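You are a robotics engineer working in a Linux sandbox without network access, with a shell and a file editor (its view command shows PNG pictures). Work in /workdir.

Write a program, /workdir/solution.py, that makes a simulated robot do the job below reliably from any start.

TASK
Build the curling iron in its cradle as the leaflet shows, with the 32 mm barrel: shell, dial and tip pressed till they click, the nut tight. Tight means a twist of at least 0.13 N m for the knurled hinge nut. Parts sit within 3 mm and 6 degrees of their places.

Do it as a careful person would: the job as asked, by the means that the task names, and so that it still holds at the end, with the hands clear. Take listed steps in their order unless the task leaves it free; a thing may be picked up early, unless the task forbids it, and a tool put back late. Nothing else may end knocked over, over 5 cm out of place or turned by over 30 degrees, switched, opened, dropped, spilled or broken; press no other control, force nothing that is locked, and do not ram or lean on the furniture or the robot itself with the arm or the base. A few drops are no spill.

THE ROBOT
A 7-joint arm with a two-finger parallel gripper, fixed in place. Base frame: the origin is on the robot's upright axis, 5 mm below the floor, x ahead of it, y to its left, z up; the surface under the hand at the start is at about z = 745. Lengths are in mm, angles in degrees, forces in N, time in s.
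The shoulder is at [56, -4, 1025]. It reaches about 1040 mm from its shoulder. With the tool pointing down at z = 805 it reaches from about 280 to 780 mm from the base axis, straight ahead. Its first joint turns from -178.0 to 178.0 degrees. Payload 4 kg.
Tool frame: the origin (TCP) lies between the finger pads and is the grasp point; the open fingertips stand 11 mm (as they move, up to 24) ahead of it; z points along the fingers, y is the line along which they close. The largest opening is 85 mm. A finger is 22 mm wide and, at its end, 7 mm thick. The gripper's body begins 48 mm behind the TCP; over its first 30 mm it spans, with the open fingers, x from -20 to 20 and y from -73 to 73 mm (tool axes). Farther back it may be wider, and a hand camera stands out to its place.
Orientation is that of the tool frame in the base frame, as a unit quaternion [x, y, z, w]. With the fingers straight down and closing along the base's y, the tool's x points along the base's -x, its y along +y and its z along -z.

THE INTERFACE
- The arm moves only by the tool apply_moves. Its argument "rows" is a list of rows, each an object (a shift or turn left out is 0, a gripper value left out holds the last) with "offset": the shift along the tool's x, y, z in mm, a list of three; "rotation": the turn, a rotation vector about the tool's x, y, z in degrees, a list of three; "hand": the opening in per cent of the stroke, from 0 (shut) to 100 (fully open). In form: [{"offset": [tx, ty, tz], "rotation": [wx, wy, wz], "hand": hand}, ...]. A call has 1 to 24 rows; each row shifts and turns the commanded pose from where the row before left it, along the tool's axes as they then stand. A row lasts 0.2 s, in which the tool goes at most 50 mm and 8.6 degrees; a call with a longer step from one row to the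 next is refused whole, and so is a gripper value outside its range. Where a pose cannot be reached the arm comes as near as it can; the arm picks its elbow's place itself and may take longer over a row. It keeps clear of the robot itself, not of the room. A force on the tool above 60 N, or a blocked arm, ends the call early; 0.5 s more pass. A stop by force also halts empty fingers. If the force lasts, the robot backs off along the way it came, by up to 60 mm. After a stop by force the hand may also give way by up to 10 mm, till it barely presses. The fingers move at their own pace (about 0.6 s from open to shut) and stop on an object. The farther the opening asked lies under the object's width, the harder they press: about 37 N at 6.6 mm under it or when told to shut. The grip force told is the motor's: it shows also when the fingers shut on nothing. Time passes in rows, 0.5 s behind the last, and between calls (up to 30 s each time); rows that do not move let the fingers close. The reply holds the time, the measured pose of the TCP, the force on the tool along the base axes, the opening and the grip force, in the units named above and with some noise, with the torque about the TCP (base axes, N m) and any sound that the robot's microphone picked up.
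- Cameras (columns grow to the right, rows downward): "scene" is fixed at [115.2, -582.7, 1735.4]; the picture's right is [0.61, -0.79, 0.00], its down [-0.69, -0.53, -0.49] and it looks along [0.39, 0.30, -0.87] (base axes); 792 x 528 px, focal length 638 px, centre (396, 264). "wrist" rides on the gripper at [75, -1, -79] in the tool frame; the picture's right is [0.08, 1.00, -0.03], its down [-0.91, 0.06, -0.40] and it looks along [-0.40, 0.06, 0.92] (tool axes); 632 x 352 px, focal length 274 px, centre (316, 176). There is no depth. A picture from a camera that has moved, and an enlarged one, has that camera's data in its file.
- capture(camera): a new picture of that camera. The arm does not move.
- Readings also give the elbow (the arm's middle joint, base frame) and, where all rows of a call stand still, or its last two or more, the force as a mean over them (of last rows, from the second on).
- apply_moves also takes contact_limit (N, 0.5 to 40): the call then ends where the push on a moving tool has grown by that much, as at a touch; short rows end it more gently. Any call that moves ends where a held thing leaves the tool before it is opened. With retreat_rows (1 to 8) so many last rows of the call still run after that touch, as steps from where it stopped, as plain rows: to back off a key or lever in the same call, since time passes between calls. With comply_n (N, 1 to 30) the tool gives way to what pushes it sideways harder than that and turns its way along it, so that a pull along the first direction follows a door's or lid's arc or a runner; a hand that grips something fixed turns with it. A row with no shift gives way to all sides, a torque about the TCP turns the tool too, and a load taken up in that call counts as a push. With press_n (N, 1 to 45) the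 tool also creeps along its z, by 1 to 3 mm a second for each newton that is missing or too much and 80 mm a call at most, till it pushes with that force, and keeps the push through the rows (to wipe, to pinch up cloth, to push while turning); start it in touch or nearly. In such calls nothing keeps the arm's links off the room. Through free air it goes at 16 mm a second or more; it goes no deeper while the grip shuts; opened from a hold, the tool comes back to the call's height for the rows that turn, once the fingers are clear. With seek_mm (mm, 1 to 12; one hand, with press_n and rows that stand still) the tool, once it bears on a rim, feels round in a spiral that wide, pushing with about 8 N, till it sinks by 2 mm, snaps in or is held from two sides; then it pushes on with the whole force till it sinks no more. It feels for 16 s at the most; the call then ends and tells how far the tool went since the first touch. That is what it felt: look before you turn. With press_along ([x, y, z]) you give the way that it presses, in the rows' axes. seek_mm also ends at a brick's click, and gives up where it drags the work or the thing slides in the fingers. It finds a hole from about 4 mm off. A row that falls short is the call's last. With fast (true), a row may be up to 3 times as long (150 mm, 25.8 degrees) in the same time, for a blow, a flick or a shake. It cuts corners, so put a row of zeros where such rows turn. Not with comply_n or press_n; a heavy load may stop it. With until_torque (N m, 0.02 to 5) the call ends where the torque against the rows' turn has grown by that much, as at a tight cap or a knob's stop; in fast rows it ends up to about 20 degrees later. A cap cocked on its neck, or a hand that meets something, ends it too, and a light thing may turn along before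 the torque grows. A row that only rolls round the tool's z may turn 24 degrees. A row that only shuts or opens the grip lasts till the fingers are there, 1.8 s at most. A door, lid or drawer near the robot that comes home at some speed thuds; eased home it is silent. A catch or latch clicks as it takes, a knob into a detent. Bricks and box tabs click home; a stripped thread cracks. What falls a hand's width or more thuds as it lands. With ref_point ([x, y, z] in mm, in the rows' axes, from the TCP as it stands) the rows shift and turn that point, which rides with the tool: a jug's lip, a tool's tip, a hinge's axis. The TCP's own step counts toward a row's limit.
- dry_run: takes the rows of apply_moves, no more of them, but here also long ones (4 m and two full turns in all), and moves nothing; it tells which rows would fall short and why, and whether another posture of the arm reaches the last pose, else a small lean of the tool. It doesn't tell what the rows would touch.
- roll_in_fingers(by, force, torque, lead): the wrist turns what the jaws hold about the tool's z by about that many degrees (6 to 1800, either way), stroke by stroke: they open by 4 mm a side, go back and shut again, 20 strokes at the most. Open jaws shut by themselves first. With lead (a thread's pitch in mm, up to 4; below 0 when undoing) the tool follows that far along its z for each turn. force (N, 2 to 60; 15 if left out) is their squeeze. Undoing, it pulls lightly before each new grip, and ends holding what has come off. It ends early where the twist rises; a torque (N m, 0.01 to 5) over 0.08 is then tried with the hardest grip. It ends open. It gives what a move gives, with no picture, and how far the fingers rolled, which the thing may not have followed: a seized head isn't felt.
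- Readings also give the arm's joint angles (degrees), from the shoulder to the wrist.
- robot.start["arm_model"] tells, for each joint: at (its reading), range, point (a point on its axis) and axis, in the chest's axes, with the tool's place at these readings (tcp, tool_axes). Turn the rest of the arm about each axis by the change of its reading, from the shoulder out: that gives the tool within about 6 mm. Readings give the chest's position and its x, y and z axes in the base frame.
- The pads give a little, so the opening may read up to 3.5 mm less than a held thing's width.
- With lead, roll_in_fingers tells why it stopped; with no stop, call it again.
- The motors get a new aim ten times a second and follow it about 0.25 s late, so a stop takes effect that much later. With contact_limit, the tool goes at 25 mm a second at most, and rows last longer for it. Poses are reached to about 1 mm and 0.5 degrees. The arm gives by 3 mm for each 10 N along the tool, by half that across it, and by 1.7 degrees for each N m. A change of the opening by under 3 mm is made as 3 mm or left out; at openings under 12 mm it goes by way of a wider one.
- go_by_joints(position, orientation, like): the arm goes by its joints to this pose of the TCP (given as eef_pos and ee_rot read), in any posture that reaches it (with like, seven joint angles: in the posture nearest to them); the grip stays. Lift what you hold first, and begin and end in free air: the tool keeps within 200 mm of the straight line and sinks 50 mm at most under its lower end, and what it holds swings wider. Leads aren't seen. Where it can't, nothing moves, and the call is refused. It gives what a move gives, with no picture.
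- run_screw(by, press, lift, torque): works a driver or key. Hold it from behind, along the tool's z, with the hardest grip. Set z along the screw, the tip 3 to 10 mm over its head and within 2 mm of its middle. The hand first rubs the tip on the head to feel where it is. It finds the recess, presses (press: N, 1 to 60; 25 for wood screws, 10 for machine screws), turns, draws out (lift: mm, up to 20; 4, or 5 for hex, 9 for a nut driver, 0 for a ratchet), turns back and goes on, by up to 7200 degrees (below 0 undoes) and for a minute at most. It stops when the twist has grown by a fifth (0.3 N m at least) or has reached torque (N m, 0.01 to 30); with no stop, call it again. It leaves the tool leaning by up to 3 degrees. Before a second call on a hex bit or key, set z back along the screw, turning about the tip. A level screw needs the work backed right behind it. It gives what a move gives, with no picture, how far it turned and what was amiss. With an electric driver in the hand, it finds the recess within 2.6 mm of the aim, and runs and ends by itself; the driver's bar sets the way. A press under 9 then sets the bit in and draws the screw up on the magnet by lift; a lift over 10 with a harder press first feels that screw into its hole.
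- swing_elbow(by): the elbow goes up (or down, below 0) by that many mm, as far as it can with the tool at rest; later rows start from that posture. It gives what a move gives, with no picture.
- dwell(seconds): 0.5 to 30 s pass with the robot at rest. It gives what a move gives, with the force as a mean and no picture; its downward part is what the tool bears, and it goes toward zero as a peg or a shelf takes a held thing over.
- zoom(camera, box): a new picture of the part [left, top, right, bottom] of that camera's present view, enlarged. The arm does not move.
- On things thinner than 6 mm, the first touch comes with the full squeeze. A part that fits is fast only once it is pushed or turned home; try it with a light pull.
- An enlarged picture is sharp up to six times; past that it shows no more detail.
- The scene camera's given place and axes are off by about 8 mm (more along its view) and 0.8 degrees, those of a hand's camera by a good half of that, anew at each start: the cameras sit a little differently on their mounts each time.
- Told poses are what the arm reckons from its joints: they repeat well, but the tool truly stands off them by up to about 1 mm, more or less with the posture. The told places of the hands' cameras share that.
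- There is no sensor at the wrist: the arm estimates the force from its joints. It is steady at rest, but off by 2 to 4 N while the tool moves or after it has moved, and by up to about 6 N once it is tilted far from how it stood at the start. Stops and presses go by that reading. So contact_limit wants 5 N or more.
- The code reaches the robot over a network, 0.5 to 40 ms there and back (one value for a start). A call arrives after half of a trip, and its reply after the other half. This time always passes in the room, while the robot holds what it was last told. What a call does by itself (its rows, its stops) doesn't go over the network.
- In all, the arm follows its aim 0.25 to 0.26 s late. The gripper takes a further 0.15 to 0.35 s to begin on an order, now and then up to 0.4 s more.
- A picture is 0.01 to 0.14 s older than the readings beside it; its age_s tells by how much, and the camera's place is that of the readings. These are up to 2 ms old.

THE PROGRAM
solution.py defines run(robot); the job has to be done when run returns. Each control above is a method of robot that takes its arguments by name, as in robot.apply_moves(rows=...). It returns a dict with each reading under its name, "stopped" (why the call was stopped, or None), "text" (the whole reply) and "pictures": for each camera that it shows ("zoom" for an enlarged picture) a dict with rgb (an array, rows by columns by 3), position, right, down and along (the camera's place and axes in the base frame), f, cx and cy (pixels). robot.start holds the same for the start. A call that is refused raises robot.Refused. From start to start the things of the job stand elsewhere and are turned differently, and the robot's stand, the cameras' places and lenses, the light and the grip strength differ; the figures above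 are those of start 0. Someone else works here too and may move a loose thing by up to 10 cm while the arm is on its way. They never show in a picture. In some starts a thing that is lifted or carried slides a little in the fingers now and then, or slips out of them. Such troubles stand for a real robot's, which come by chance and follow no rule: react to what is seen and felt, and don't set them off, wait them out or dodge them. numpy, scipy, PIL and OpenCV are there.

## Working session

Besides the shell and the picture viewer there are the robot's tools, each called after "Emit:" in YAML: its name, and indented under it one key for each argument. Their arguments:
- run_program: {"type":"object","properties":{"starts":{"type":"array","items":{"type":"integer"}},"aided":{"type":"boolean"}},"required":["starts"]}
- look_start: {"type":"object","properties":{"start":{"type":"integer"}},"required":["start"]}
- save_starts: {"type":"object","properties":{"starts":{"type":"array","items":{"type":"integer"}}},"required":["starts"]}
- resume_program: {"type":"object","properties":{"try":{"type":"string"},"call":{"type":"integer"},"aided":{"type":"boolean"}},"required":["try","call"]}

Start 0 reads:
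clock: 0.0
eef_pos: [479.5, -30.5, 1078.3]
ee_rot: [0.0, 1.0, 0.0, 0.001]
ft_force: [0.0, 0.0, 0.0]
moment: [0.0, 0.0, 0.0]
finger_gap: 85.1
gripper_force: 0.1
joint angles: [-48.2, 31.7, -75.2, 81.4, 30.5, 89.7, 155.2]
elbow: [195.9, -167.0, 1386.0]
chest position: [0.1, -0.0, 1024.8]
chest axes: [[1.0, 0.0, 0.0], [0.0, 1.0, 0.0], [0.0, 0.0, 1.0]]
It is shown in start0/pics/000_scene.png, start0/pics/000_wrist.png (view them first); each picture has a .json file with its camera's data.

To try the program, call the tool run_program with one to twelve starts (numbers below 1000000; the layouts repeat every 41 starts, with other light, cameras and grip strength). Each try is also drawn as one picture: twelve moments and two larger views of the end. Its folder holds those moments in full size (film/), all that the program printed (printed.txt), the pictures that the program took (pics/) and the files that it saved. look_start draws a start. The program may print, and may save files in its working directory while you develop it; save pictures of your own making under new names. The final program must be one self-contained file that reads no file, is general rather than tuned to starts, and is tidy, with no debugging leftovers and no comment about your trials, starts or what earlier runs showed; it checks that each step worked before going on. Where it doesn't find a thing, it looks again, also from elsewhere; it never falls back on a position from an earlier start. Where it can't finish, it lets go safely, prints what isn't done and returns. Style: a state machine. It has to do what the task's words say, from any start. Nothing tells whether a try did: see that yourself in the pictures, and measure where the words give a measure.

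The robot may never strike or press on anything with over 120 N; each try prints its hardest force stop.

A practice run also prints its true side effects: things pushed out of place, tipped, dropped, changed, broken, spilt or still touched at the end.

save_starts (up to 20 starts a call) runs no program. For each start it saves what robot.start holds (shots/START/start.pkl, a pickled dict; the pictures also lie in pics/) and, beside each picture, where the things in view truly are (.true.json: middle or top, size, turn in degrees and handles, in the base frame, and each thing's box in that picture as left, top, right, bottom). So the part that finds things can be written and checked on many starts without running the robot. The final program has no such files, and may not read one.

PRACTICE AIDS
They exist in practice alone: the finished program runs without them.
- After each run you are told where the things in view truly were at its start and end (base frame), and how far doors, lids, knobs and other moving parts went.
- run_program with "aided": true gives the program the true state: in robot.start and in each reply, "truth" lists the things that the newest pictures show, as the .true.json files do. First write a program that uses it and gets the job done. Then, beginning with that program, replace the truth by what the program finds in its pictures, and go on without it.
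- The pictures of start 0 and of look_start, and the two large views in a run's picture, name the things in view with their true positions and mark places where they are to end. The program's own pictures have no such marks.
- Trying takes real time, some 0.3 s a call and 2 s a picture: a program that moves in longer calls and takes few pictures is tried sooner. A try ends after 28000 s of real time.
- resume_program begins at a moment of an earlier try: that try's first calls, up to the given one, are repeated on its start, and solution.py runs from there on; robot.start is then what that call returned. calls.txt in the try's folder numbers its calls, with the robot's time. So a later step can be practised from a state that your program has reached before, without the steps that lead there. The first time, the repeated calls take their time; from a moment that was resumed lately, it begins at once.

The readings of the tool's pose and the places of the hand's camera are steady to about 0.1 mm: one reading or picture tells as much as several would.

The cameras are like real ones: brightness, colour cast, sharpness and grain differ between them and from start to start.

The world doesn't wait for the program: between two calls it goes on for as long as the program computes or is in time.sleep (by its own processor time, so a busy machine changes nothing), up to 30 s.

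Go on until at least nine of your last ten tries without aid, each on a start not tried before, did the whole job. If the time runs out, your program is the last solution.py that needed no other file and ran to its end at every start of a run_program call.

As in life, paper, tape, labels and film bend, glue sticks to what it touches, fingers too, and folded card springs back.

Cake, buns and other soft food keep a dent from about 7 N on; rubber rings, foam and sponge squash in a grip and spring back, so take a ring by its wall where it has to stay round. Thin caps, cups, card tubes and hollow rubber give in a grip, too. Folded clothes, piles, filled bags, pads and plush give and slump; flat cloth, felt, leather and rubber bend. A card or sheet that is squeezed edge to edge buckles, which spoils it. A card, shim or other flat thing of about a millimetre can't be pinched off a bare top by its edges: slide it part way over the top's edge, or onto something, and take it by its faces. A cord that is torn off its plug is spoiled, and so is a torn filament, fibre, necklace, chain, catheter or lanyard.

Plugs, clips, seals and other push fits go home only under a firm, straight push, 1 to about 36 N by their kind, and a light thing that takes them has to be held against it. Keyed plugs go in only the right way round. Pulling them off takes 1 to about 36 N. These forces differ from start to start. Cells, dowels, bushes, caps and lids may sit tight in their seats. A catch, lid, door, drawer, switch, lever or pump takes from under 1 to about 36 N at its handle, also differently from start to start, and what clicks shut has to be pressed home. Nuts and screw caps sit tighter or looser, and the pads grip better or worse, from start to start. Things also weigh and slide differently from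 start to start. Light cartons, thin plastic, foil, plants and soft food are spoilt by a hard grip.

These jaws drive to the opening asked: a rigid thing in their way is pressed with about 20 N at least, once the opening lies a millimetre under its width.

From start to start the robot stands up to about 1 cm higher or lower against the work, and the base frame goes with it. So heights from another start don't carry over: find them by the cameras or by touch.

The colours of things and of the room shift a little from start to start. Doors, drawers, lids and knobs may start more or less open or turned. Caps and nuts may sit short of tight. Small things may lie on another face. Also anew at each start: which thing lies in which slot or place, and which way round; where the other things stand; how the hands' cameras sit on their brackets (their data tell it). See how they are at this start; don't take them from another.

```bash
cd /workdir; ls -laR . | head -50; cat start0/pics/*.json
```

```text
.:
total 16
drwxr-xr-x  4 agent agent 4096 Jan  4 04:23 .
drwxr-xr-x 22 root  root  4096 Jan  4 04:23 ..
drwxr-xr-x  2 agent agent 4096 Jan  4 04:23 pics
drwxr-xr-x  3 agent agent 4096 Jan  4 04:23 start0

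./pics:
total 8
drwxr-xr-x 2 agent agent 4096 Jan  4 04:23 .
drwxr-xr-x 4 agent agent 4096 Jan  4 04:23 ..

./start0:
total 12
drwxr-xr-x 3 agent agent 4096 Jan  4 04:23 .
drwxr-xr-x 4 agent agent 4096 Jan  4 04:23 ..
drwxr-xr-x 2 agent agent 4096 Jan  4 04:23 pics

./start0/pics:
total 1016
drwxr-xr-x 2 agent agent   4096 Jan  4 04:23 .
drwxr-xr-x 3 agent agent   4096 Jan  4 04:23 ..
-rw-r--r-- 1 agent agent    195 Jan  1  1970 000_scene.json
-rw-r--r-- 1 agent agent 657449 Jan  1  1970 000_scene.png
-rw-r--r-- 1 agent agent    196 Jan  1  1970 000_wrist.json
-rw-r--r-- 1 agent agent 364130 Jan  1  1970 000_wrist.png
{"position": [115.2, -582.7, 1735.4], "right": [0.6107, -0.7918, 0.0], "down": [-0.6891, -0.5315, -0.4926], "along": [0.39, 0.3008, -0.8703], "f": 638.2, "cx": 396.0, "cy": 264.0, "age_s": 0.034}{"position": [403.8, -31.2, 1157.4], "right": [-0.0841, 0.9961, 0.0289], "down": [0.9133, 0.0655, 0.4021], "along": [0.3986, 0.0601, -0.9151], "f": 274.1, "cx": 316.0, "cy": 176.0, "age_s": 0.035}
```

View /workdir/start0/pics/000_scene.png

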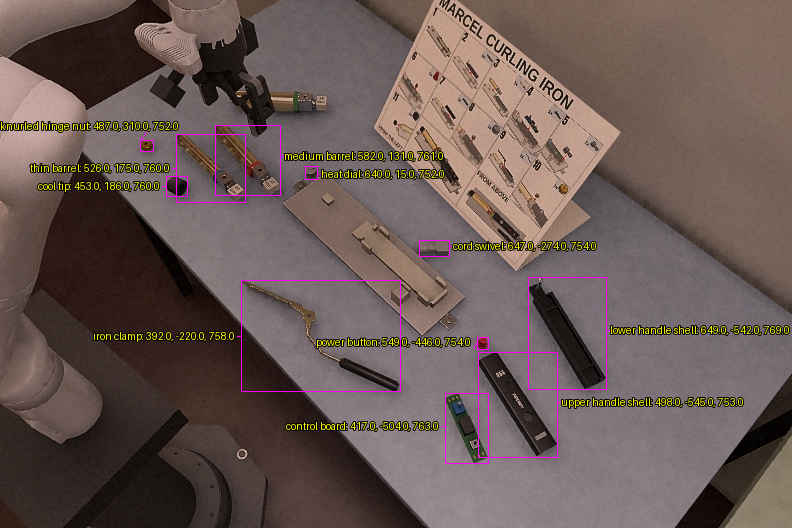

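View /workdir/start0/pics/000_wrist.png

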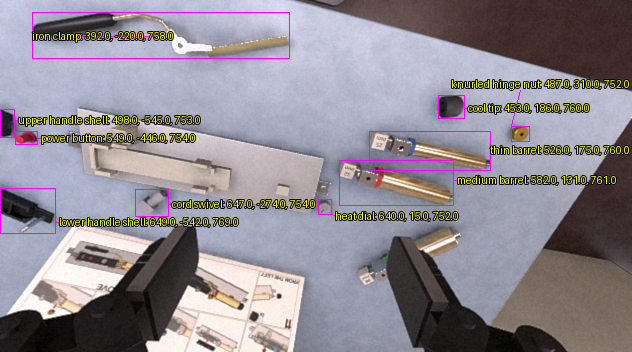

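Emit:
save_starts:
  starts: [0,1,2,3,4,5,6,7,8,9,10,11,12,13,14,15,16,17,18,19]

```text
shots/0: start.pkl, pics/000_scene.true.json, pics/000_wrist.true.json
shots/1: start.pkl, pics/000_scene.true.json, pics/000_wrist.true.json
shots/2: start.pkl, pics/000_scene.true.json, pics/000_wrist.true.json
shots/3: start.pkl, pics/000_scene.true.json, pics/000_wrist.true.json
shots/4: start.pkl, pics/000_scene.true.json, pics/000_wrist.true.json
shots/5: start.pkl, pics/000_scene.true.json, pics/000_wrist.true.json
shots/6: start.pkl, pics/000_scene.true.json, pics/000_wrist.true.json
shots/7: start.pkl, pics/000_scene.true.json, pics/000_wrist.true.json
shots/8: start.pkl, pics/000_scene.true.json, pics/000_wrist.true.json
shots/9: start.pkl, pics/000_scene.true.json, pics/000_wrist.true.json
shots/10: start.pkl, pics/000_scene.true.json, pics/000_wrist.true.json
shots/11: start.pkl, pics/000_scene.true.json, pics/000_wrist.true.json
shots/12: start.pkl, pics/000_scene.true.json, pics/000_wrist.true.json
shots/13: start.pkl, pics/000_scene.true.json, pics/000_wrist.true.json
shots/14: start.pkl, pics/000_scene.true.json, pics/000_wrist.true.json
shots/15: start.pkl, pics/000_scene.true.json, pics/000_wrist.true.json
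shots/16: start.pkl, pics/000_scene.true.json, pics/000_wrist.true.json
shots/17: start.pkl, pics/000_scene.true.json, pics/000_wrist.true.json
shots/18: start.pkl, pics/000_scene.true.json, pics/000_wrist.true.json
shots/19: start.pkl, pics/000_scene.true.json, pics/000_wrist.true.json
```

```bash
cd /workdir; ls -R shots | head -30; cat shots/0/pics/*.true.json; nproc; free -g; python3 -c "import cv2,scipy,numpy,sys;print(cv2.__version__,scipy.__version__,numpy.__version__,sys.version)"; pip list 2>/dev/null
```

```text
shots:
0
1
10
11
12
13
14
15
16
17
18
19
2
3
4
5
6
7
8
9

shots/0:
pics
start.pkl

shots/0/pics:
000_scene.json
000_scene.png
000_scene.true.json
{"time_s": 0.0, "things": [{"name": "lower handle shell", "centre": [649.0, -542.0, 769.0], "size": [198.0, 36.0, 49.0], "yaw": -119.0, "tilt": 0, "foot_top_z": [745.0, 794.0], "box": [528, 277, 606, 389]}, {"name": "medium barrel", "centre": [582.0, 131.0, 761.0], "size": [33.0, 38.0, 197.0], "yaw": 78.0, "tilt": 90, "foot_top_z": [744.0, 778.0], "box": [215, 125, 280, 195]}, {"name": "control board", "centre": [417.0, -504.0, 763.0], "size": [109.0, 24.0, 36.0], "yaw": -121.0, "tilt": 0, "foot_top_z": [745.0, 781.0], "box": [445, 393, 488, 463]}, {"name": "cord swivel", "centre": [647.0, -274.0, 754.0], "size": [52.0, 24.0, 18.0], "yaw": 130.0, "tilt": 1, "foot_top_z": [744.0, 763.0], "box": [419, 240, 449, 256]}, {"name": "power button", "centre": [549.0, -446.0, 754.0], "size": [17.0, 17.0, 19.0], "yaw": 54.0, "tilt": 0, "foot_top_z": [745.0, 764.0], "box": [477, 337, 488, 349]}, {"name": "iron clamp", "centre": [392.0, -220.0, 758.0], "size": [320.0, 72.0, 27.0], "yaw": -77.0, "tilt": 0, "foot_top_z": [745.0, 772.0], "box": [241, 280, 400, 391]}, {"name": "upper handle shell", "centre": [498.0, -545.0,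 753.0], "size": [170.0, 36.0, 17.0], "yaw": -114.0, "tilt": 0, "foot_top_z": [745.0, 762.0], "box": [478, 352, 557, 457]}, {"name": "heat dial", "centre": [640.0, 15.0, 752.0], "size": [22.0, 22.0, 14.0], "yaw": 147.0, "tilt": 0, "foot_top_z": [745.0, 759.0], "box": [305, 166, 317, 179]}, {"name": "knurled hinge nut", "centre": [487.0, 310.0, 752.0], "size": [22.0, 22.0, 14.0], "yaw": 162.0, "tilt": 0, "foot_top_z": [745.0, 759.0], "box": [140, 140, 153, 151]}, {"name": "cool tip", "centre": [453.0, 186.0, 760.0], "size": [31.0, 31.0, 26.0], "yaw": -147.0, "tilt": 90, "foot_top_z": [745.0, 776.0], "box": [166, 176, 187, 196]}, {"name": "thin barrel", "centre": [526.0, 175.0, 760.0], "size": [30.0, 30.0, 197.0], "yaw": 82.0, "tilt": 90, "foot_top_z": [744.0, 775.0], "box": [176, 134, 245, 202]}]}{"time_s": 0.0, "things": [{"name": "lower handle shell", "centre": [649.0, -542.0, 769.0], "size": [198.0, 36.0, 49.0], "yaw": -119.0, "tilt": 0, "foot_top_z": [745.0, 794.0], "box": [0, 188, 55, 233]}, {"name": "medium barrel", "centre": [582.0, 131.0, 761.0], "size": [33.0, 38.0, 197.0], "yaw": 78.0, "tilt": 90, "foot_top_z": [744.0, 778.0], "box": [339, 160, 453, 205]}, {"name": "control board", "centre": [417.0, -504.0, 763.0], "size": [109.0, 24.0, 36.0], "yaw": -121.0, "tilt": 0, "foot_top_z": [745.0, 781.0]}, {"name": "cord swivel", "centre": [647.0, -274.0, 754.0], "size": [52.0, 24.0, 18.0], "yaw": 130.0, "tilt": 1, "foot_top_z": [744.0, 763.0], "box": [135, 189, 168, 216]}, {"name": "power button", "centre": [549.0, -446.0, 754.0], "size": [17.0, 17.0, 19.0], "yaw": 54.0, "tilt": 0, "foot_top_z": [745.0, 764.0], "box": [15, 131, 37, 144]}, {"name": "iron clamp", "centre": [392.0, -220.0, 758.0], "size": [320.0, 72.0, 27.0], "yaw": -77.0, "tilt": 0, "foot_top_z": [745.0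, 772.0], "box": [32, 12, 289, 58]}, {"name": "upper handle shell", "centre": [498.0, -545.0, 753.0], "size": [170.0, 36.0, 17.0], "yaw": -114.0, "tilt": 0, "foot_top_z": [745.0, 762.0], "box": [0, 109, 14, 137]}, {"name": "heat dial", "centre": [640.0, 15.0, 752.0], "size": [22.0, 22.0, 14.0], "yaw": 147.0, "tilt": 0, "foot_top_z": [745.0, 759.0], "box": [318, 199, 331, 214]}, {"name": "knurled hinge nut", "centre": [487.0, 310.0, 752.0], "size": [22.0, 22.0, 14.0], "yaw": 162.0, "tilt": 0, "foot_top_z": [745.0, 759.0], "box": [511, 126, 529, 141]}, {"name": "cool tip", "centre": [453.0, 186.0, 760.0], "size": [31.0, 31.0, 26.0], "yaw": -147.0, "tilt": 90, "foot_top_z": [745.0, 776.0], "box": [438, 95, 464, 118]}, {"name": "thin barrel", "centre": [526.0, 175.0, 760.0], "size": [30.0, 30.0, 197.0], "yaw": 82.0, "tilt": 90, "foot_top_z": [744.0, 775.0], "box": [369, 131, 490, 170]}]}2
               total        used        free      shared  buff/cache   available
Mem:               3           0           3           0           0           3
Swap:              0           0           0
4.12.0 1.16.1 2.3.5 3.13.15 (main, Aug  5 2026, 12:25:43) [GCC 15.3.0]
```

```bash
cd /workdir; cat > solution.py <<'E'
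import numpy as np, cv2, pickle
def run(robot):
    print(robot.start.keys())
    print(robot.start['text'])
    print(robot.start['arm_model'])
    print([m for m in dir(robot) if not m.startswith('_')])
    for b in ([370,0,630,280],[400,0,520,80],[480,40,600,120],[390,50,510,130],[470,100,590,180],[380,100,500,190],[440,160,560,250],[270,160,480,345],[520,270,620,395],[435,330,570,470],[230,270,410,400],[130,80,340,210]):
        r=robot.zoom(camera='scene',box=b)
        print(b,{k:(v if k!='rgb' else v.shape) for k,v in r['pictures']['zoom'].items()})
E
python3 - <<'E'
import pickle
d=pickle.load(open('/workdir/shots/0/start.pkl','rb'))
for k,v in d.items():
    if k!='pictures': print(k,v)
E
```

```text
stopped None
text clock: 0.0
eef_pos: [479.5, -30.5, 1078.3]
ee_rot: [0.0, 1.0, 0.0, 0.001]
ft_force: [0.0, 0.0, 0.0]
moment: [0.0, 0.0, 0.0]
finger_gap: 85.1
gripper_force: 0.1
joint angles: [-48.2, 31.7, -75.2, 81.4, 30.5, 89.7, 155.2]
elbow: [195.9, -167.0, 1386.0]
chest position: [0.1, -0.0, 1024.8]
chest axes: [[1.0, 0.0, 0.0], [0.0, 1.0, 0.0], [0.0, 0.0, 1.0]]
clock 0.0
eef_pos [479.5, -30.5, 1078.3]
ee_rot [0.0, 1.0, 0.0, 0.001]
ft_force [0.0, 0.0, 0.0]
moment [0.0, 0.0, 0.0]
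finger_gap 85.1
gripper_force 0.1
joint angles [-48.2, 31.7, -75.2, 81.4, 30.5, 89.7, 155.2]
elbow [195.9, -167.0, 1386.0]
chest position [0.1, -0.0, 1024.8]
chest axes [[1.0, 0.0, 0.0], [0.0, 1.0, 0.0], [0.0, 0.0, 1.0]]
arm_model {'at': [-48.16, 31.66, -75.18, 81.38, 30.55, 89.66, 155.22], 'range': [[-175.0, 175.0], [-126.0, 126.0], [-175.0, 175.0], [2.0, 145.0], [-175.0, 175.0], [-117.0, 117.0], [-175.0, 175.0]], 'point': [[60.0, 0.0, -128.4], [56.0, -3.6, 0.0], [124.9, -90.1, 179.1], [196.3, -167.4, 361.4], [383.3, -75.1, 363.5], [479.4, -30.6, 363.0], [479.5, -30.6, 195.5]], 'axis': [[0.0, 0.0, 1.0], [0.745, 0.6671, 0.0], [-0.3501, 0.3911, -0.8512], [-0.3583, 0.7836, 0.5075], [-0.9081, -0.4187, 0.0052], [-0.4187, 0.9081, -0.0009], [-0.0009, 0.0005, 1.0]], 'slides': [False, False, False, False, False, False, False], 'tcp': [479.6, -30.6, 53.5], 'tool_axes': [[-1.0, 0.0005, -0.0009], [0.0005, 1.0, -0.0005], [0.0009, -0.0005, -1.0]]}
```

Emit:
run_program:
  starts: [0]
  aided: true

```text
start 0: the program ran to its end; ended at 0 s after 12 calls; force stops 0; side effects: none; picture: runs/002_start0/film.png
truly, at the start (base frame, mm): lower handle shell middle [649.0, -542.0, 769.0], turned -119.0 degrees; medium barrel middle [582.0, 131.0, 761.0], turned 78.0 degrees; control board middle [417.0, -504.0, 763.0], turned -121.0 degrees; cord swivel middle [647.0, -274.0, 754.0], turned 130.0 degrees; power button middle [549.0, -446.0, 754.0], turned 54.0 degrees; iron clamp middle [392.0, -220.0, 758.0], turned -77.0 degrees; upper handle shell middle [498.0, -545.0, 753.0], turned -114.0 degrees; heat dial middle [640.0, 15.0, 752.0], turned 147.0 degrees; knurled hinge nut middle [487.0, 310.0, 752.0], turned 162.0 degrees; cool tip middle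 [453.0, 186.0, 760.0], turned -147.0 degrees; thin barrel middle [526.0, 175.0, 760.0], turned 82.0 degrees
truly, at the end (base frame, mm): lower handle shell middle [649.0, -542.0, 769.0], turned -119.0 degrees; medium barrel middle [582.0, 131.0, 761.0], turned 78.0 degrees; control board middle [417.0, -504.0, 763.0], turned -121.0 degrees; cord swivel middle [647.0, -274.0, 754.0], turned 130.0 degrees; power button middle [549.0, -446.0, 754.0], turned 54.0 degrees; iron clamp middle [392.0, -220.0, 758.0], turned -77.0 degrees; upper handle shell middle [498.0, -545.0, 753.0], turned -114.0 degrees; heat dial middle [640.0, 15.0, 752.0], turned 147.0 degrees; knurled hinge nut middle [487.0, 310.0, 752.0], turned 162.0 degrees; cool tip middle [453.0, 186.0, 760.0], turned -147.0 degrees; thin barrel middle [526.0, 175.0, 760.0], turned 82.0 degrees
0, 50, 510, 130] {'position': array([ 115.2, -582.7, 1735.4]), 'right': array([ 0.6107, -0.7918,  0.    ]), 'down': array([-0.6891, -0.5315, -0.4926]), 'along': array([ 0.39  ,  0.3008, -0.8703]), 'f': 4211.8, 'cx': 39.6, 'cy': 1412.4, 'age_s': 0.077, 'rgb': (528, 792, 3)}
[470, 100, 590, 180] {'position': array([ 115.2, -582.7, 1735.4]), 'right': array([ 0.6107, -0.7918,  0.    ]), 'down': array([-0.6891, -0.5315, -0.4926]), 'along': array([ 0.39  ,  0.3008, -0.8703]), 'f': 4211.8, 'cx': -488.4, 'cy': 1082.4, 'age_s': 0.05, 'rgb': (528, 792, 3)}
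[380, 100, 500, 190] {'position': array([ 115.2, -582.7, 1735.4]), 'right': array([ 0.6107, -0.7918,  0.    ]), 'down': array([-0.6891, -0.5315, -0.4926]), 'along': array([ 0.39  ,  0.3008, -0.8703]), 'f': 3743.8, 'cx': 137.9, 'cy': 962.1, 'age_s': 0.08, 'rgb': (528, 792, 3)}
[440, 160, 560, 250] {'position': array([ 115.2, -582.7, 1735.4]), 'right': array([ 0.6107, -0.7918,  0.    ]), 'down': array([-0.6891, -0.5315, -0.4926]), 'along': array([ 0.39  ,  0.3008, -0.8703]), 'f': 3743.8, 'cx': -214.1, 'cy': 610.1, 'age_s': 0.043, 'rgb': (528, 792, 3)}
[270, 160, 480, 345] {'position': array([ 115.2, -582.7, 1735.4]), 'right': array([ 0.6107, -0.7918,  0.    ]), 'down': array([-0.6891, -0.5315, -0.4926]), 'along': array([ 0.39  ,  0.3008, -0.8703]), 'f': 1821.3, 'cx': 455.9, 'cy': 296.8, 'age_s': 0.063, 'rgb': (528, 792, 3)}
[520, 270, 620, 395] {'position': array([ 115.2, -582.7, 1735.4]), 'right': array([ 0.6107, -0.7918,  0.    ]), 'down': array([-0.6891, -0.5315, -0.4926]), 'along': array([ 0.39  ,  0.3008, -0.8703]), 'f': 2695.6, 'cx': -339.0, 'cy': -25.3, 'age_s': 0.083, 'rgb': (528, 792, 3)}
[435, 330, 570, 470] {'position': array([ 115.2, -582.7, 1735.4]), 'right': array([ 0.6107, -0.7918,  0.    ]), 'down': array([-0.6891, -0.5315, -0.4926]), 'along': array([ 0.39  ,  0.3008, -0.8703]), 'f': 2406.8, 'cx': -5.7, 'cy': -248.9, 'age_s': 0.056, 'rgb': (528, 792, 3)}
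[230, 270, 410, 400] {'position': array([ 115.2, -582.7, 1735.4]), 'right': array([ 0.6107, -0.7918,  0.    ]), 'down': array([-0.6891, -0.5315, -0.4926]), 'along': array([ 0.39  ,  0.3008, -0.8703]), 'f': 2591.9, 'cx': 704.7, 'cy': -24.4, 'age_s': 0.076, 'rgb': (528, 792, 3)}
[130, 80, 340, 210] {'position': array([ 115.2, -582.7, 1735.4]), 'right': array([ 0.6107, -0.7918,  0.    ]), 'down': array([-0.6891, -0.5315, -0.4926]), 'along': array([ 0.39  ,  0.3008, -0.8703]), 'f': 2406.8, 'cx': 1003.2, 'cy': 712.8, 'age_s': 0.049, 'rgb': (528, 792, 3)}
```

```bash
cd /workdir; ls -R runs; cat runs/002_start0/printed.txt | head -30 | cut -c1-600
```

```text
runs:
002_start0

runs/002_start0:
calls.txt
film
film.png
pics
printed.txt
solution.py

runs/002_start0/film:
00_0s.png
01_0s.png
02_0s.png
03_0s.png
04_0s.png
05_0s.png
06_0s.png
07_0s.png
08_0s.png
09_0s.png
10_0s.png
11_0s.png

runs/002_start0/pics:
000_scene.json
000_scene.png
000_wrist.json
000_wrist.png
001_zoom.json
001_zoom.png
002_zoom.json
002_zoom.png
003_zoom.json
003_zoom.png
004_zoom.json
004_zoom.png
005_zoom.json
005_zoom.png
006_zoom.json
006_zoom.png
007_zoom.json
007_zoom.png
008_zoom.json
008_zoom.png
009_zoom.json
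009_zoom.png
010_zoom.json
010_zoom.png
011_zoom.json
011_zoom.png
012_zoom.json
012_zoom.png
dict_keys(['stopped', 'text', 'clock', 'eef_pos', 'ee_rot', 'ft_force', 'moment', 'finger_gap', 'gripper_force', 'joint angles', 'elbow', 'chest position', 'chest axes', 'truth', 'pictures', 'arm_model'])
clock: 0.0
eef_pos: [479.5, -30.5, 1078.3]
ee_rot: [0.0, 1.0, 0.0, 0.001]
ft_force: [0.0, 0.0, 0.0]
moment: [0.0, 0.0, 0.0]
finger_gap: 85.1
gripper_force: 0.1
joint angles: [-48.2, 31.7, -75.2, 81.4, 30.5, 89.7, 155.2]
elbow: [195.9, -167.0, 1386.0]
chest position: [0.1, -0.0, 1024.8]
chest axes: [[1.0, 0.0, 0.0], [0.0, 1.0, 0.0], [0.0, 0.0, 1.0]]
{'at': [-48.16, 31.66, -75.18, 81.38, 30.55, 89.66, 155.22], 'range': [[-175.0, 175.0], [-126.0, 126.0], [-175.0, 175.0], [2.0, 145.0], [-175.0, 175.0], [-117.0, 117.0], [-175.0, 175.0]], 'point': [[60.0, 0.0, -128.4], [56.0, -3.6, 0.0], [124.9, -90.1, 179.1], [196.3, -167.4, 361.4], [383.3, -75.1, 363.5], [479.4, -30.6, 363.0], [479.5, -30.6, 195.5]], 'axis': [[0.0, 0.0, 1.0], [0.745, 0.6671, 0.0], [-0.3501, 0.3911, -0.8512], [-0.3583, 0.7836, 0.5075], [-0.9081, -0.4187, 0.0052], [-0.4187, 0.9081, -0.0009], [-0.0009, 0.0005, 1.0]], 'slides': [False, False, False, False, False, False, False], 
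['Refused', 'start']
[370, 0, 630, 280] {'position': array([ 115.2, -582.7, 1735.4]), 'right': array([ 0.6107, -0.7918,  0.    ]), 'down': array([-0.6891, -0.5315, -0.4926]), 'along': array([ 0.39  ,  0.3008, -0.8703]), 'f': 1203.4, 'cx': 199.9, 'cy': 497.8, 'age_s': 0.064, 'rgb': (528, 792, 3)}
[400, 0, 520, 80] {'position': array([ 115.2, -582.7, 1735.4]), 'right': array([ 0.6107, -0.7918,  0.    ]), 'down': array([-0.6891, -0.5315, -0.4926]), 'along': array([ 0.39  ,  0.3008, -0.8703]), 'f': 4211.8, 'cx': -26.4, 'cy': 1742.4, 'age_s': 0.094, 'rgb': (528, 792, 3)}
[480, 40, 600, 120] {'position': array([ 115.2, -582.7, 1735.4]), 'right': array([ 0.6107, -0.7918,  0.    ]), 'down': array([-0.6891, -0.5315, -0.4926]), 'along': array([ 0.39  ,  0.3008, -0.8703]), 'f': 4211.8, 'cx': -554.4, 'cy': 1478.4, 'age_s': 0.057, 'rgb': (528, 792, 3)}
[390, 50, 510, 130] {'position': array([ 115.2, -582.7, 1735.4]), 'right': array([ 0.6107, -0.7918,  0.    ]), 'down': array([-0.6891, -0.5315, -0.4926]), 'along': array([ 0.39  ,  0.3008, -0.8703]), 'f': 4211.8, 'cx': 39.6, 'cy': 1412.4, 'age_s': 0.077, 'rgb': (528, 792, 3)}
[470, 100, 590, 180] {'position': array([ 115.2, -582.7, 1735.4]), 'right': array([ 0.6107, -0.7918,  0.    ]), 'down': array([-0.6891, -0.5315, -0.4926]), 'along': array([ 0.39  ,  0.3008, -0.8703]), 'f': 4211.8, 'cx': -488.4, 'cy': 1082.4, 'age_s': 0.05, 'rgb': (528, 792, 3)}
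[380, 100, 500, 190] {'position': array([ 115.2, -582.7, 1735.4]), 'right': array([ 0.6107, -0.7918,  0.    ]), 'down': array([-0.6891, -0.5315, -0.4926]), 'along': array([ 0.39  ,  0.3008, -0.8703]), 'f': 3743.8, 'cx': 137.9, 'cy': 962.1, 'age_s': 0.08, 'rgb': (528, 792, 3)}
[440, 160, 560, 250] {'position': array([ 115.2, -582.7, 1735.4]), 'right': array([ 0.6107, -0.7918,  0.    ]), 'down': array([-0.6891, -0.5315, -0.4926]), 'along': array([ 0.39  ,  0.3008, -0.8703]), 'f': 3743.8, 'cx': -214.1, 'cy': 610.1, 'age_s': 0.043, 'rgb': (528, 792, 3)}
[270, 160, 480, 345] {'position': array([ 115.2, -582.7, 1735.4]), 'right': array([ 0.6107, -0.7918,  0.    ]), 'down': array([-0.6891, -0.5315, -0.4926]), 'along': array([ 0.39  ,  0.3008, -0.8703]), 'f': 1821.3, 'cx': 455.9, 'cy': 296.8, 'age_s': 0.063, 'rgb': (528, 792, 3)}
[520, 270, 620, 395] {'position': array([ 115.2, -582.7, 1735.4]), 'right': array([ 0.6107, -0.7918,  0.    ]), 'down': array([-0.6891, -0.5315, -0.4926]), 'along': array([ 0.39  ,  0.3008, -0.8703]), 'f': 2695.6, 'cx': -339.0, 'cy': -25.3, 'age_s': 0.083, 'rgb': (528, 792, 3)}
[435, 330, 570, 470] {'position': array([ 115.2, -582.7, 1735.4]), 'right': array([ 0.6107, -0.7918,  0.    ]), 'down': array([-0.6891, -0.5315, -0.4926]), 'along': array([ 0.39  ,  0.3008, -0.8703]), 'f': 2406.8, 'cx': -5.7, 'cy': -248.9, 'age_s': 0.056, 'rgb': (528, 792, 3)}
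[230, 270, 410, 400] {'position': array([ 115.2, -582.7, 1735.4]), 'right': array([ 0.6107, -0.7918,  0.    ]), 'down': array([-0.6891, -0.5315, -0.4926]), 'along': array([ 0.39  ,  0.3008, -0.8703]), 'f': 2591.9, 'cx': 704.7, 'cy': -24.4, 'age_s': 0.076, 'rgb': (528, 792, 3)}
[130, 80, 340, 210] {'position': array([ 115.2, -582.7, 1735.4]), 'right': array([ 0.6107, -0.7918,  0.    ]), 'down': array([-0.6891, -0.5315, -0.4926]), 'along': array([ 0.39  ,  0.3008, -0.8703]), 'f': 2406.8, 'cx': 1003.2, 'cy': 712.8, 'age_s': 0.049, 'rgb': (528, 792, 3)}
```

View /workdir/runs/002_start0/film.png

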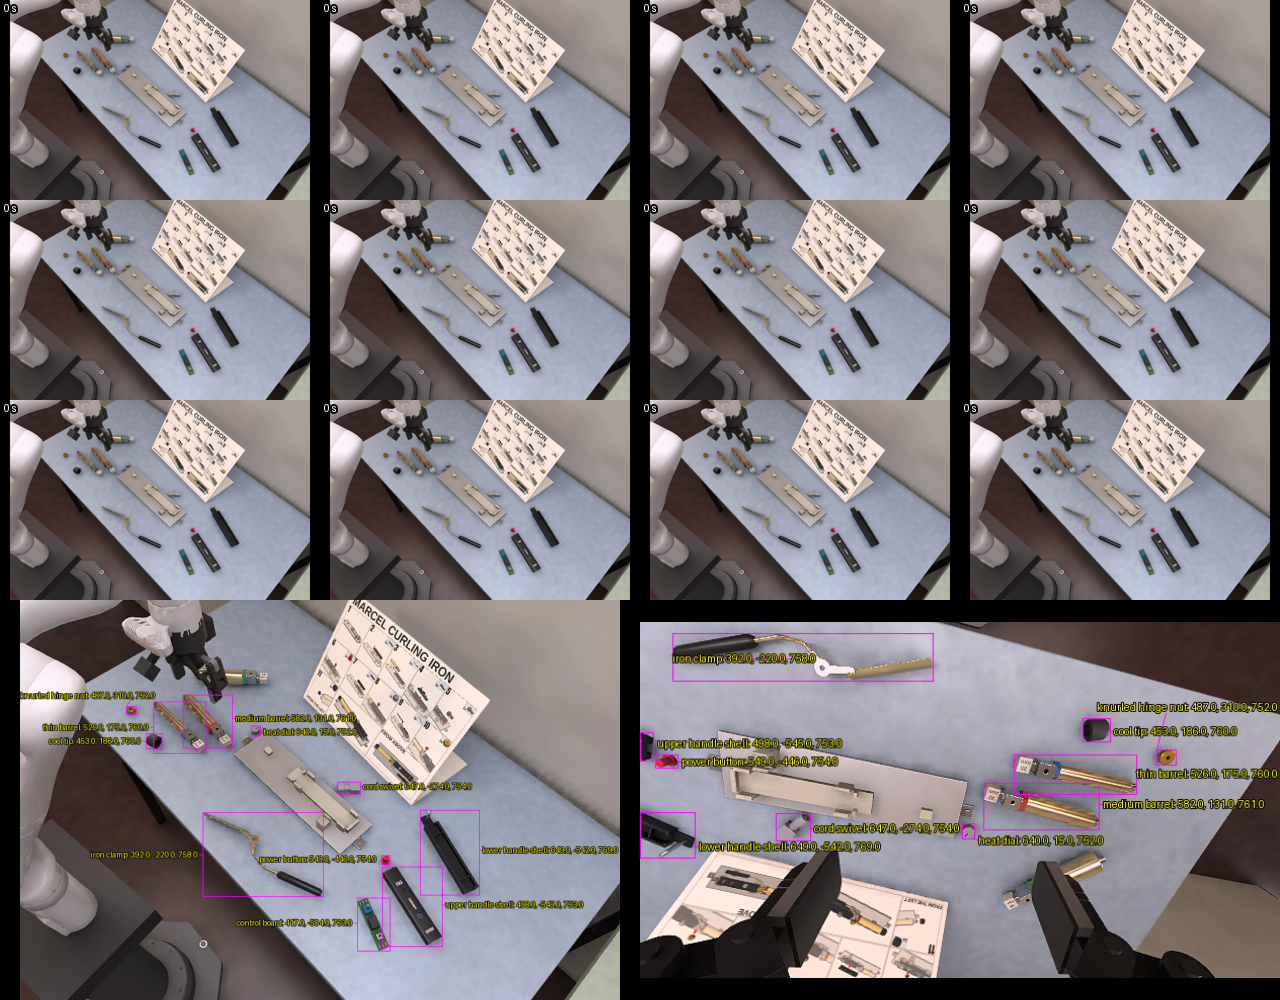

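View /workdir/runs/002_start0/pics/001_zoom.png

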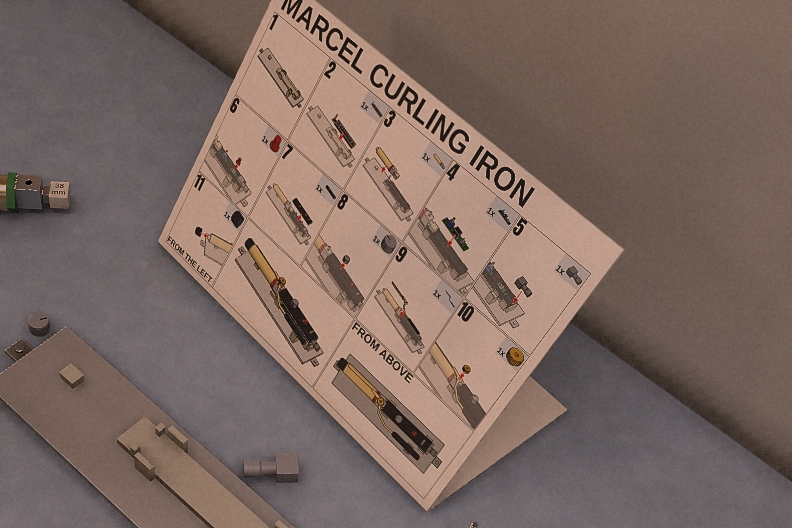

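View /workdir/runs/002_start0/pics/002_zoom.png

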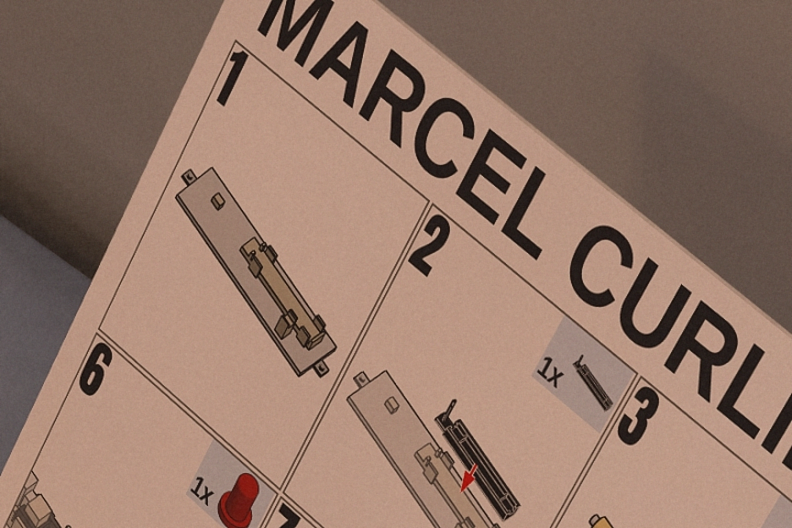

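View /workdir/runs/002_start0/pics/008_zoom.png

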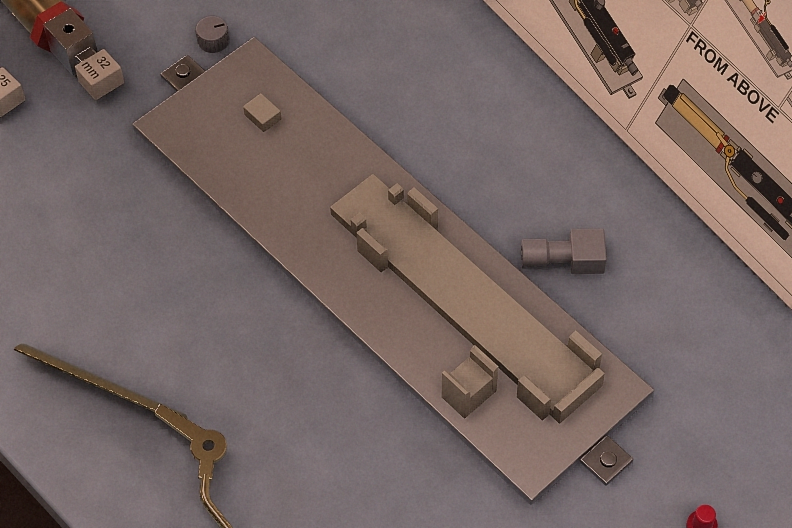

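```bash
cd /workdir; cat > solution.py <<'E'
import numpy as np, cv2, pickle
def run(robot):
    for y in range(0,280,66):
        for x in range(365,630,100):
            r=robot.zoom(camera='scene',box=[x,y,x+105,y+70])
    for b in ([520,270,620,335],[550,330,620,395],[435,385,505,470],[465,330,535,400],[500,390,570,465],[230,270,330,335],[290,310,410,400],[130,130,210,205],[200,120,290,205],[405,225,465,265],[290,155,350,210],[340,210,420,280],[380,265,470,335]):
        r=robot.zoom(camera='scene',box=b)
E
```

```text
(no output)
```

Emit:
run_program:
  starts: [0]

```text
start 0: the program ran to its end; ended at 1 s after 28 calls; force stops 0; side effects: none; picture: runs/003_start0/film.png
truly, at the start (base frame, mm): lower handle shell middle [649.0, -542.0, 769.0], turned -119.0 degrees; medium barrel middle [582.0, 131.0, 761.0], turned 78.0 degrees; control board middle [417.0, -504.0, 763.0], turned -121.0 degrees; cord swivel middle [647.0, -274.0, 754.0], turned 130.0 degrees; power button middle [549.0, -446.0, 754.0], turned 54.0 degrees; iron clamp middle [392.0, -220.0, 758.0], turned -77.0 degrees; upper handle shell middle [498.0, -545.0, 753.0], turned -114.0 degrees; heat dial middle [640.0, 15.0, 752.0], turned 147.0 degrees; knurled hinge nut middle [487.0, 310.0, 752.0], turned 162.0 degrees; cool tip middle [453.0, 186.0, 760.0], turned -147.0 degrees; thin barrel middle [526.0, 175.0, 760.0], turned 82.0 degrees
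truly, at the end (base frame, mm): lower handle shell middle [649.0, -542.0, 769.0], turned -119.0 degrees; medium barrel middle [582.0, 131.0, 761.0], turned 78.0 degrees; control board middle [417.0, -504.0, 763.0], turned -121.0 degrees; cord swivel middle [647.0, -274.0, 754.0], turned 130.0 degrees; power button middle [549.0, -446.0, 754.0], turned 54.0 degrees; iron clamp middle [392.0, -220.0, 758.0], turned -77.0 degrees; upper handle shell middle [498.0, -545.0, 753.0], turned -114.0 degrees; heat dial middle [640.0, 15.0, 752.0], turned 147.0 degrees; knurled hinge nut middle [487.0, 310.0, 752.0], turned 162.0 degrees; cool tip middle [453.0, 186.0, 760.0], turned -147.0 degrees; thin barrel middle [526.0, 175.0, 760.0], turned 82.0 degrees
```

```bash
cd /workdir; mkdir -p tmp; cat > tmp/leaf.py <<'E'
import cv2,json,numpy as np,glob
S=6
can=np.zeros((528*S,792*S,3),np.float32);w=np.zeros((528*S,792*S,1),np.float32)
for i in range(1,16):
    im=cv2.imread(f'runs/003_start0/pics/{i:03d}_zoom.png').astype(np.float32);j=json.load(open(f'runs/003_start0/pics/{i:03d}_zoom.json'))
    k=638.2*S/j['f']
    M=np.array([[k,0,396*S-k*j['cx']],[0,k,264*S-k*j['cy']]])
    can+=cv2.warpAffine(im,M,(792*S,528*S),flags=cv2.INTER_CUBIC)
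    w[...,0]+=cv2.warpAffine(np.ones(im.shape[:2],np.float32),M,(792*S,528*S),flags=cv2.INTER_CUBIC)
can=can/np.maximum(w,1e-3)
# corners in zoom1 
def z(u,v): return [((u-199.9)/1203.4*638.2+396)*S,((v-497.8)/1203.4*638.2+264)*S]
src=np.float32([z(270,12),z(591,276),z(423,498),z(166,234)])
W,H=2500,1500
Hm=cv2.getPerspectiveTransform(src,np.float32([[0,0],[W,0],[W,H],[0,H]]))
o=cv2.warpPerspective(can,Hm,(W,H),flags=cv2.INTER_CUBIC)
o=o/np.percentile(o.reshape(-1,3),80,axis=0)
o=np.clip(o,0,1)**0.7*255
cv2.imwrite('tmp/leaf.png',o)
cv2.imwrite('tmp/leaf_a.png',o[:1000,:1500]);cv2.imwrite('tmp/leaf_b.png',o[:1000,1450:]);cv2.imwrite('tmp/leaf_c.png',o[950:,:1500]);cv2.imwrite('tmp/leaf_d.png',o[950:,1400:])
E
python3 tmp/leaf.py
```

```text
[ WARN:0@3.862] global loadsave.cpp:1063 imwrite_ Unsupported depth image for selected encoder is fallbacked to CV_8U.
```

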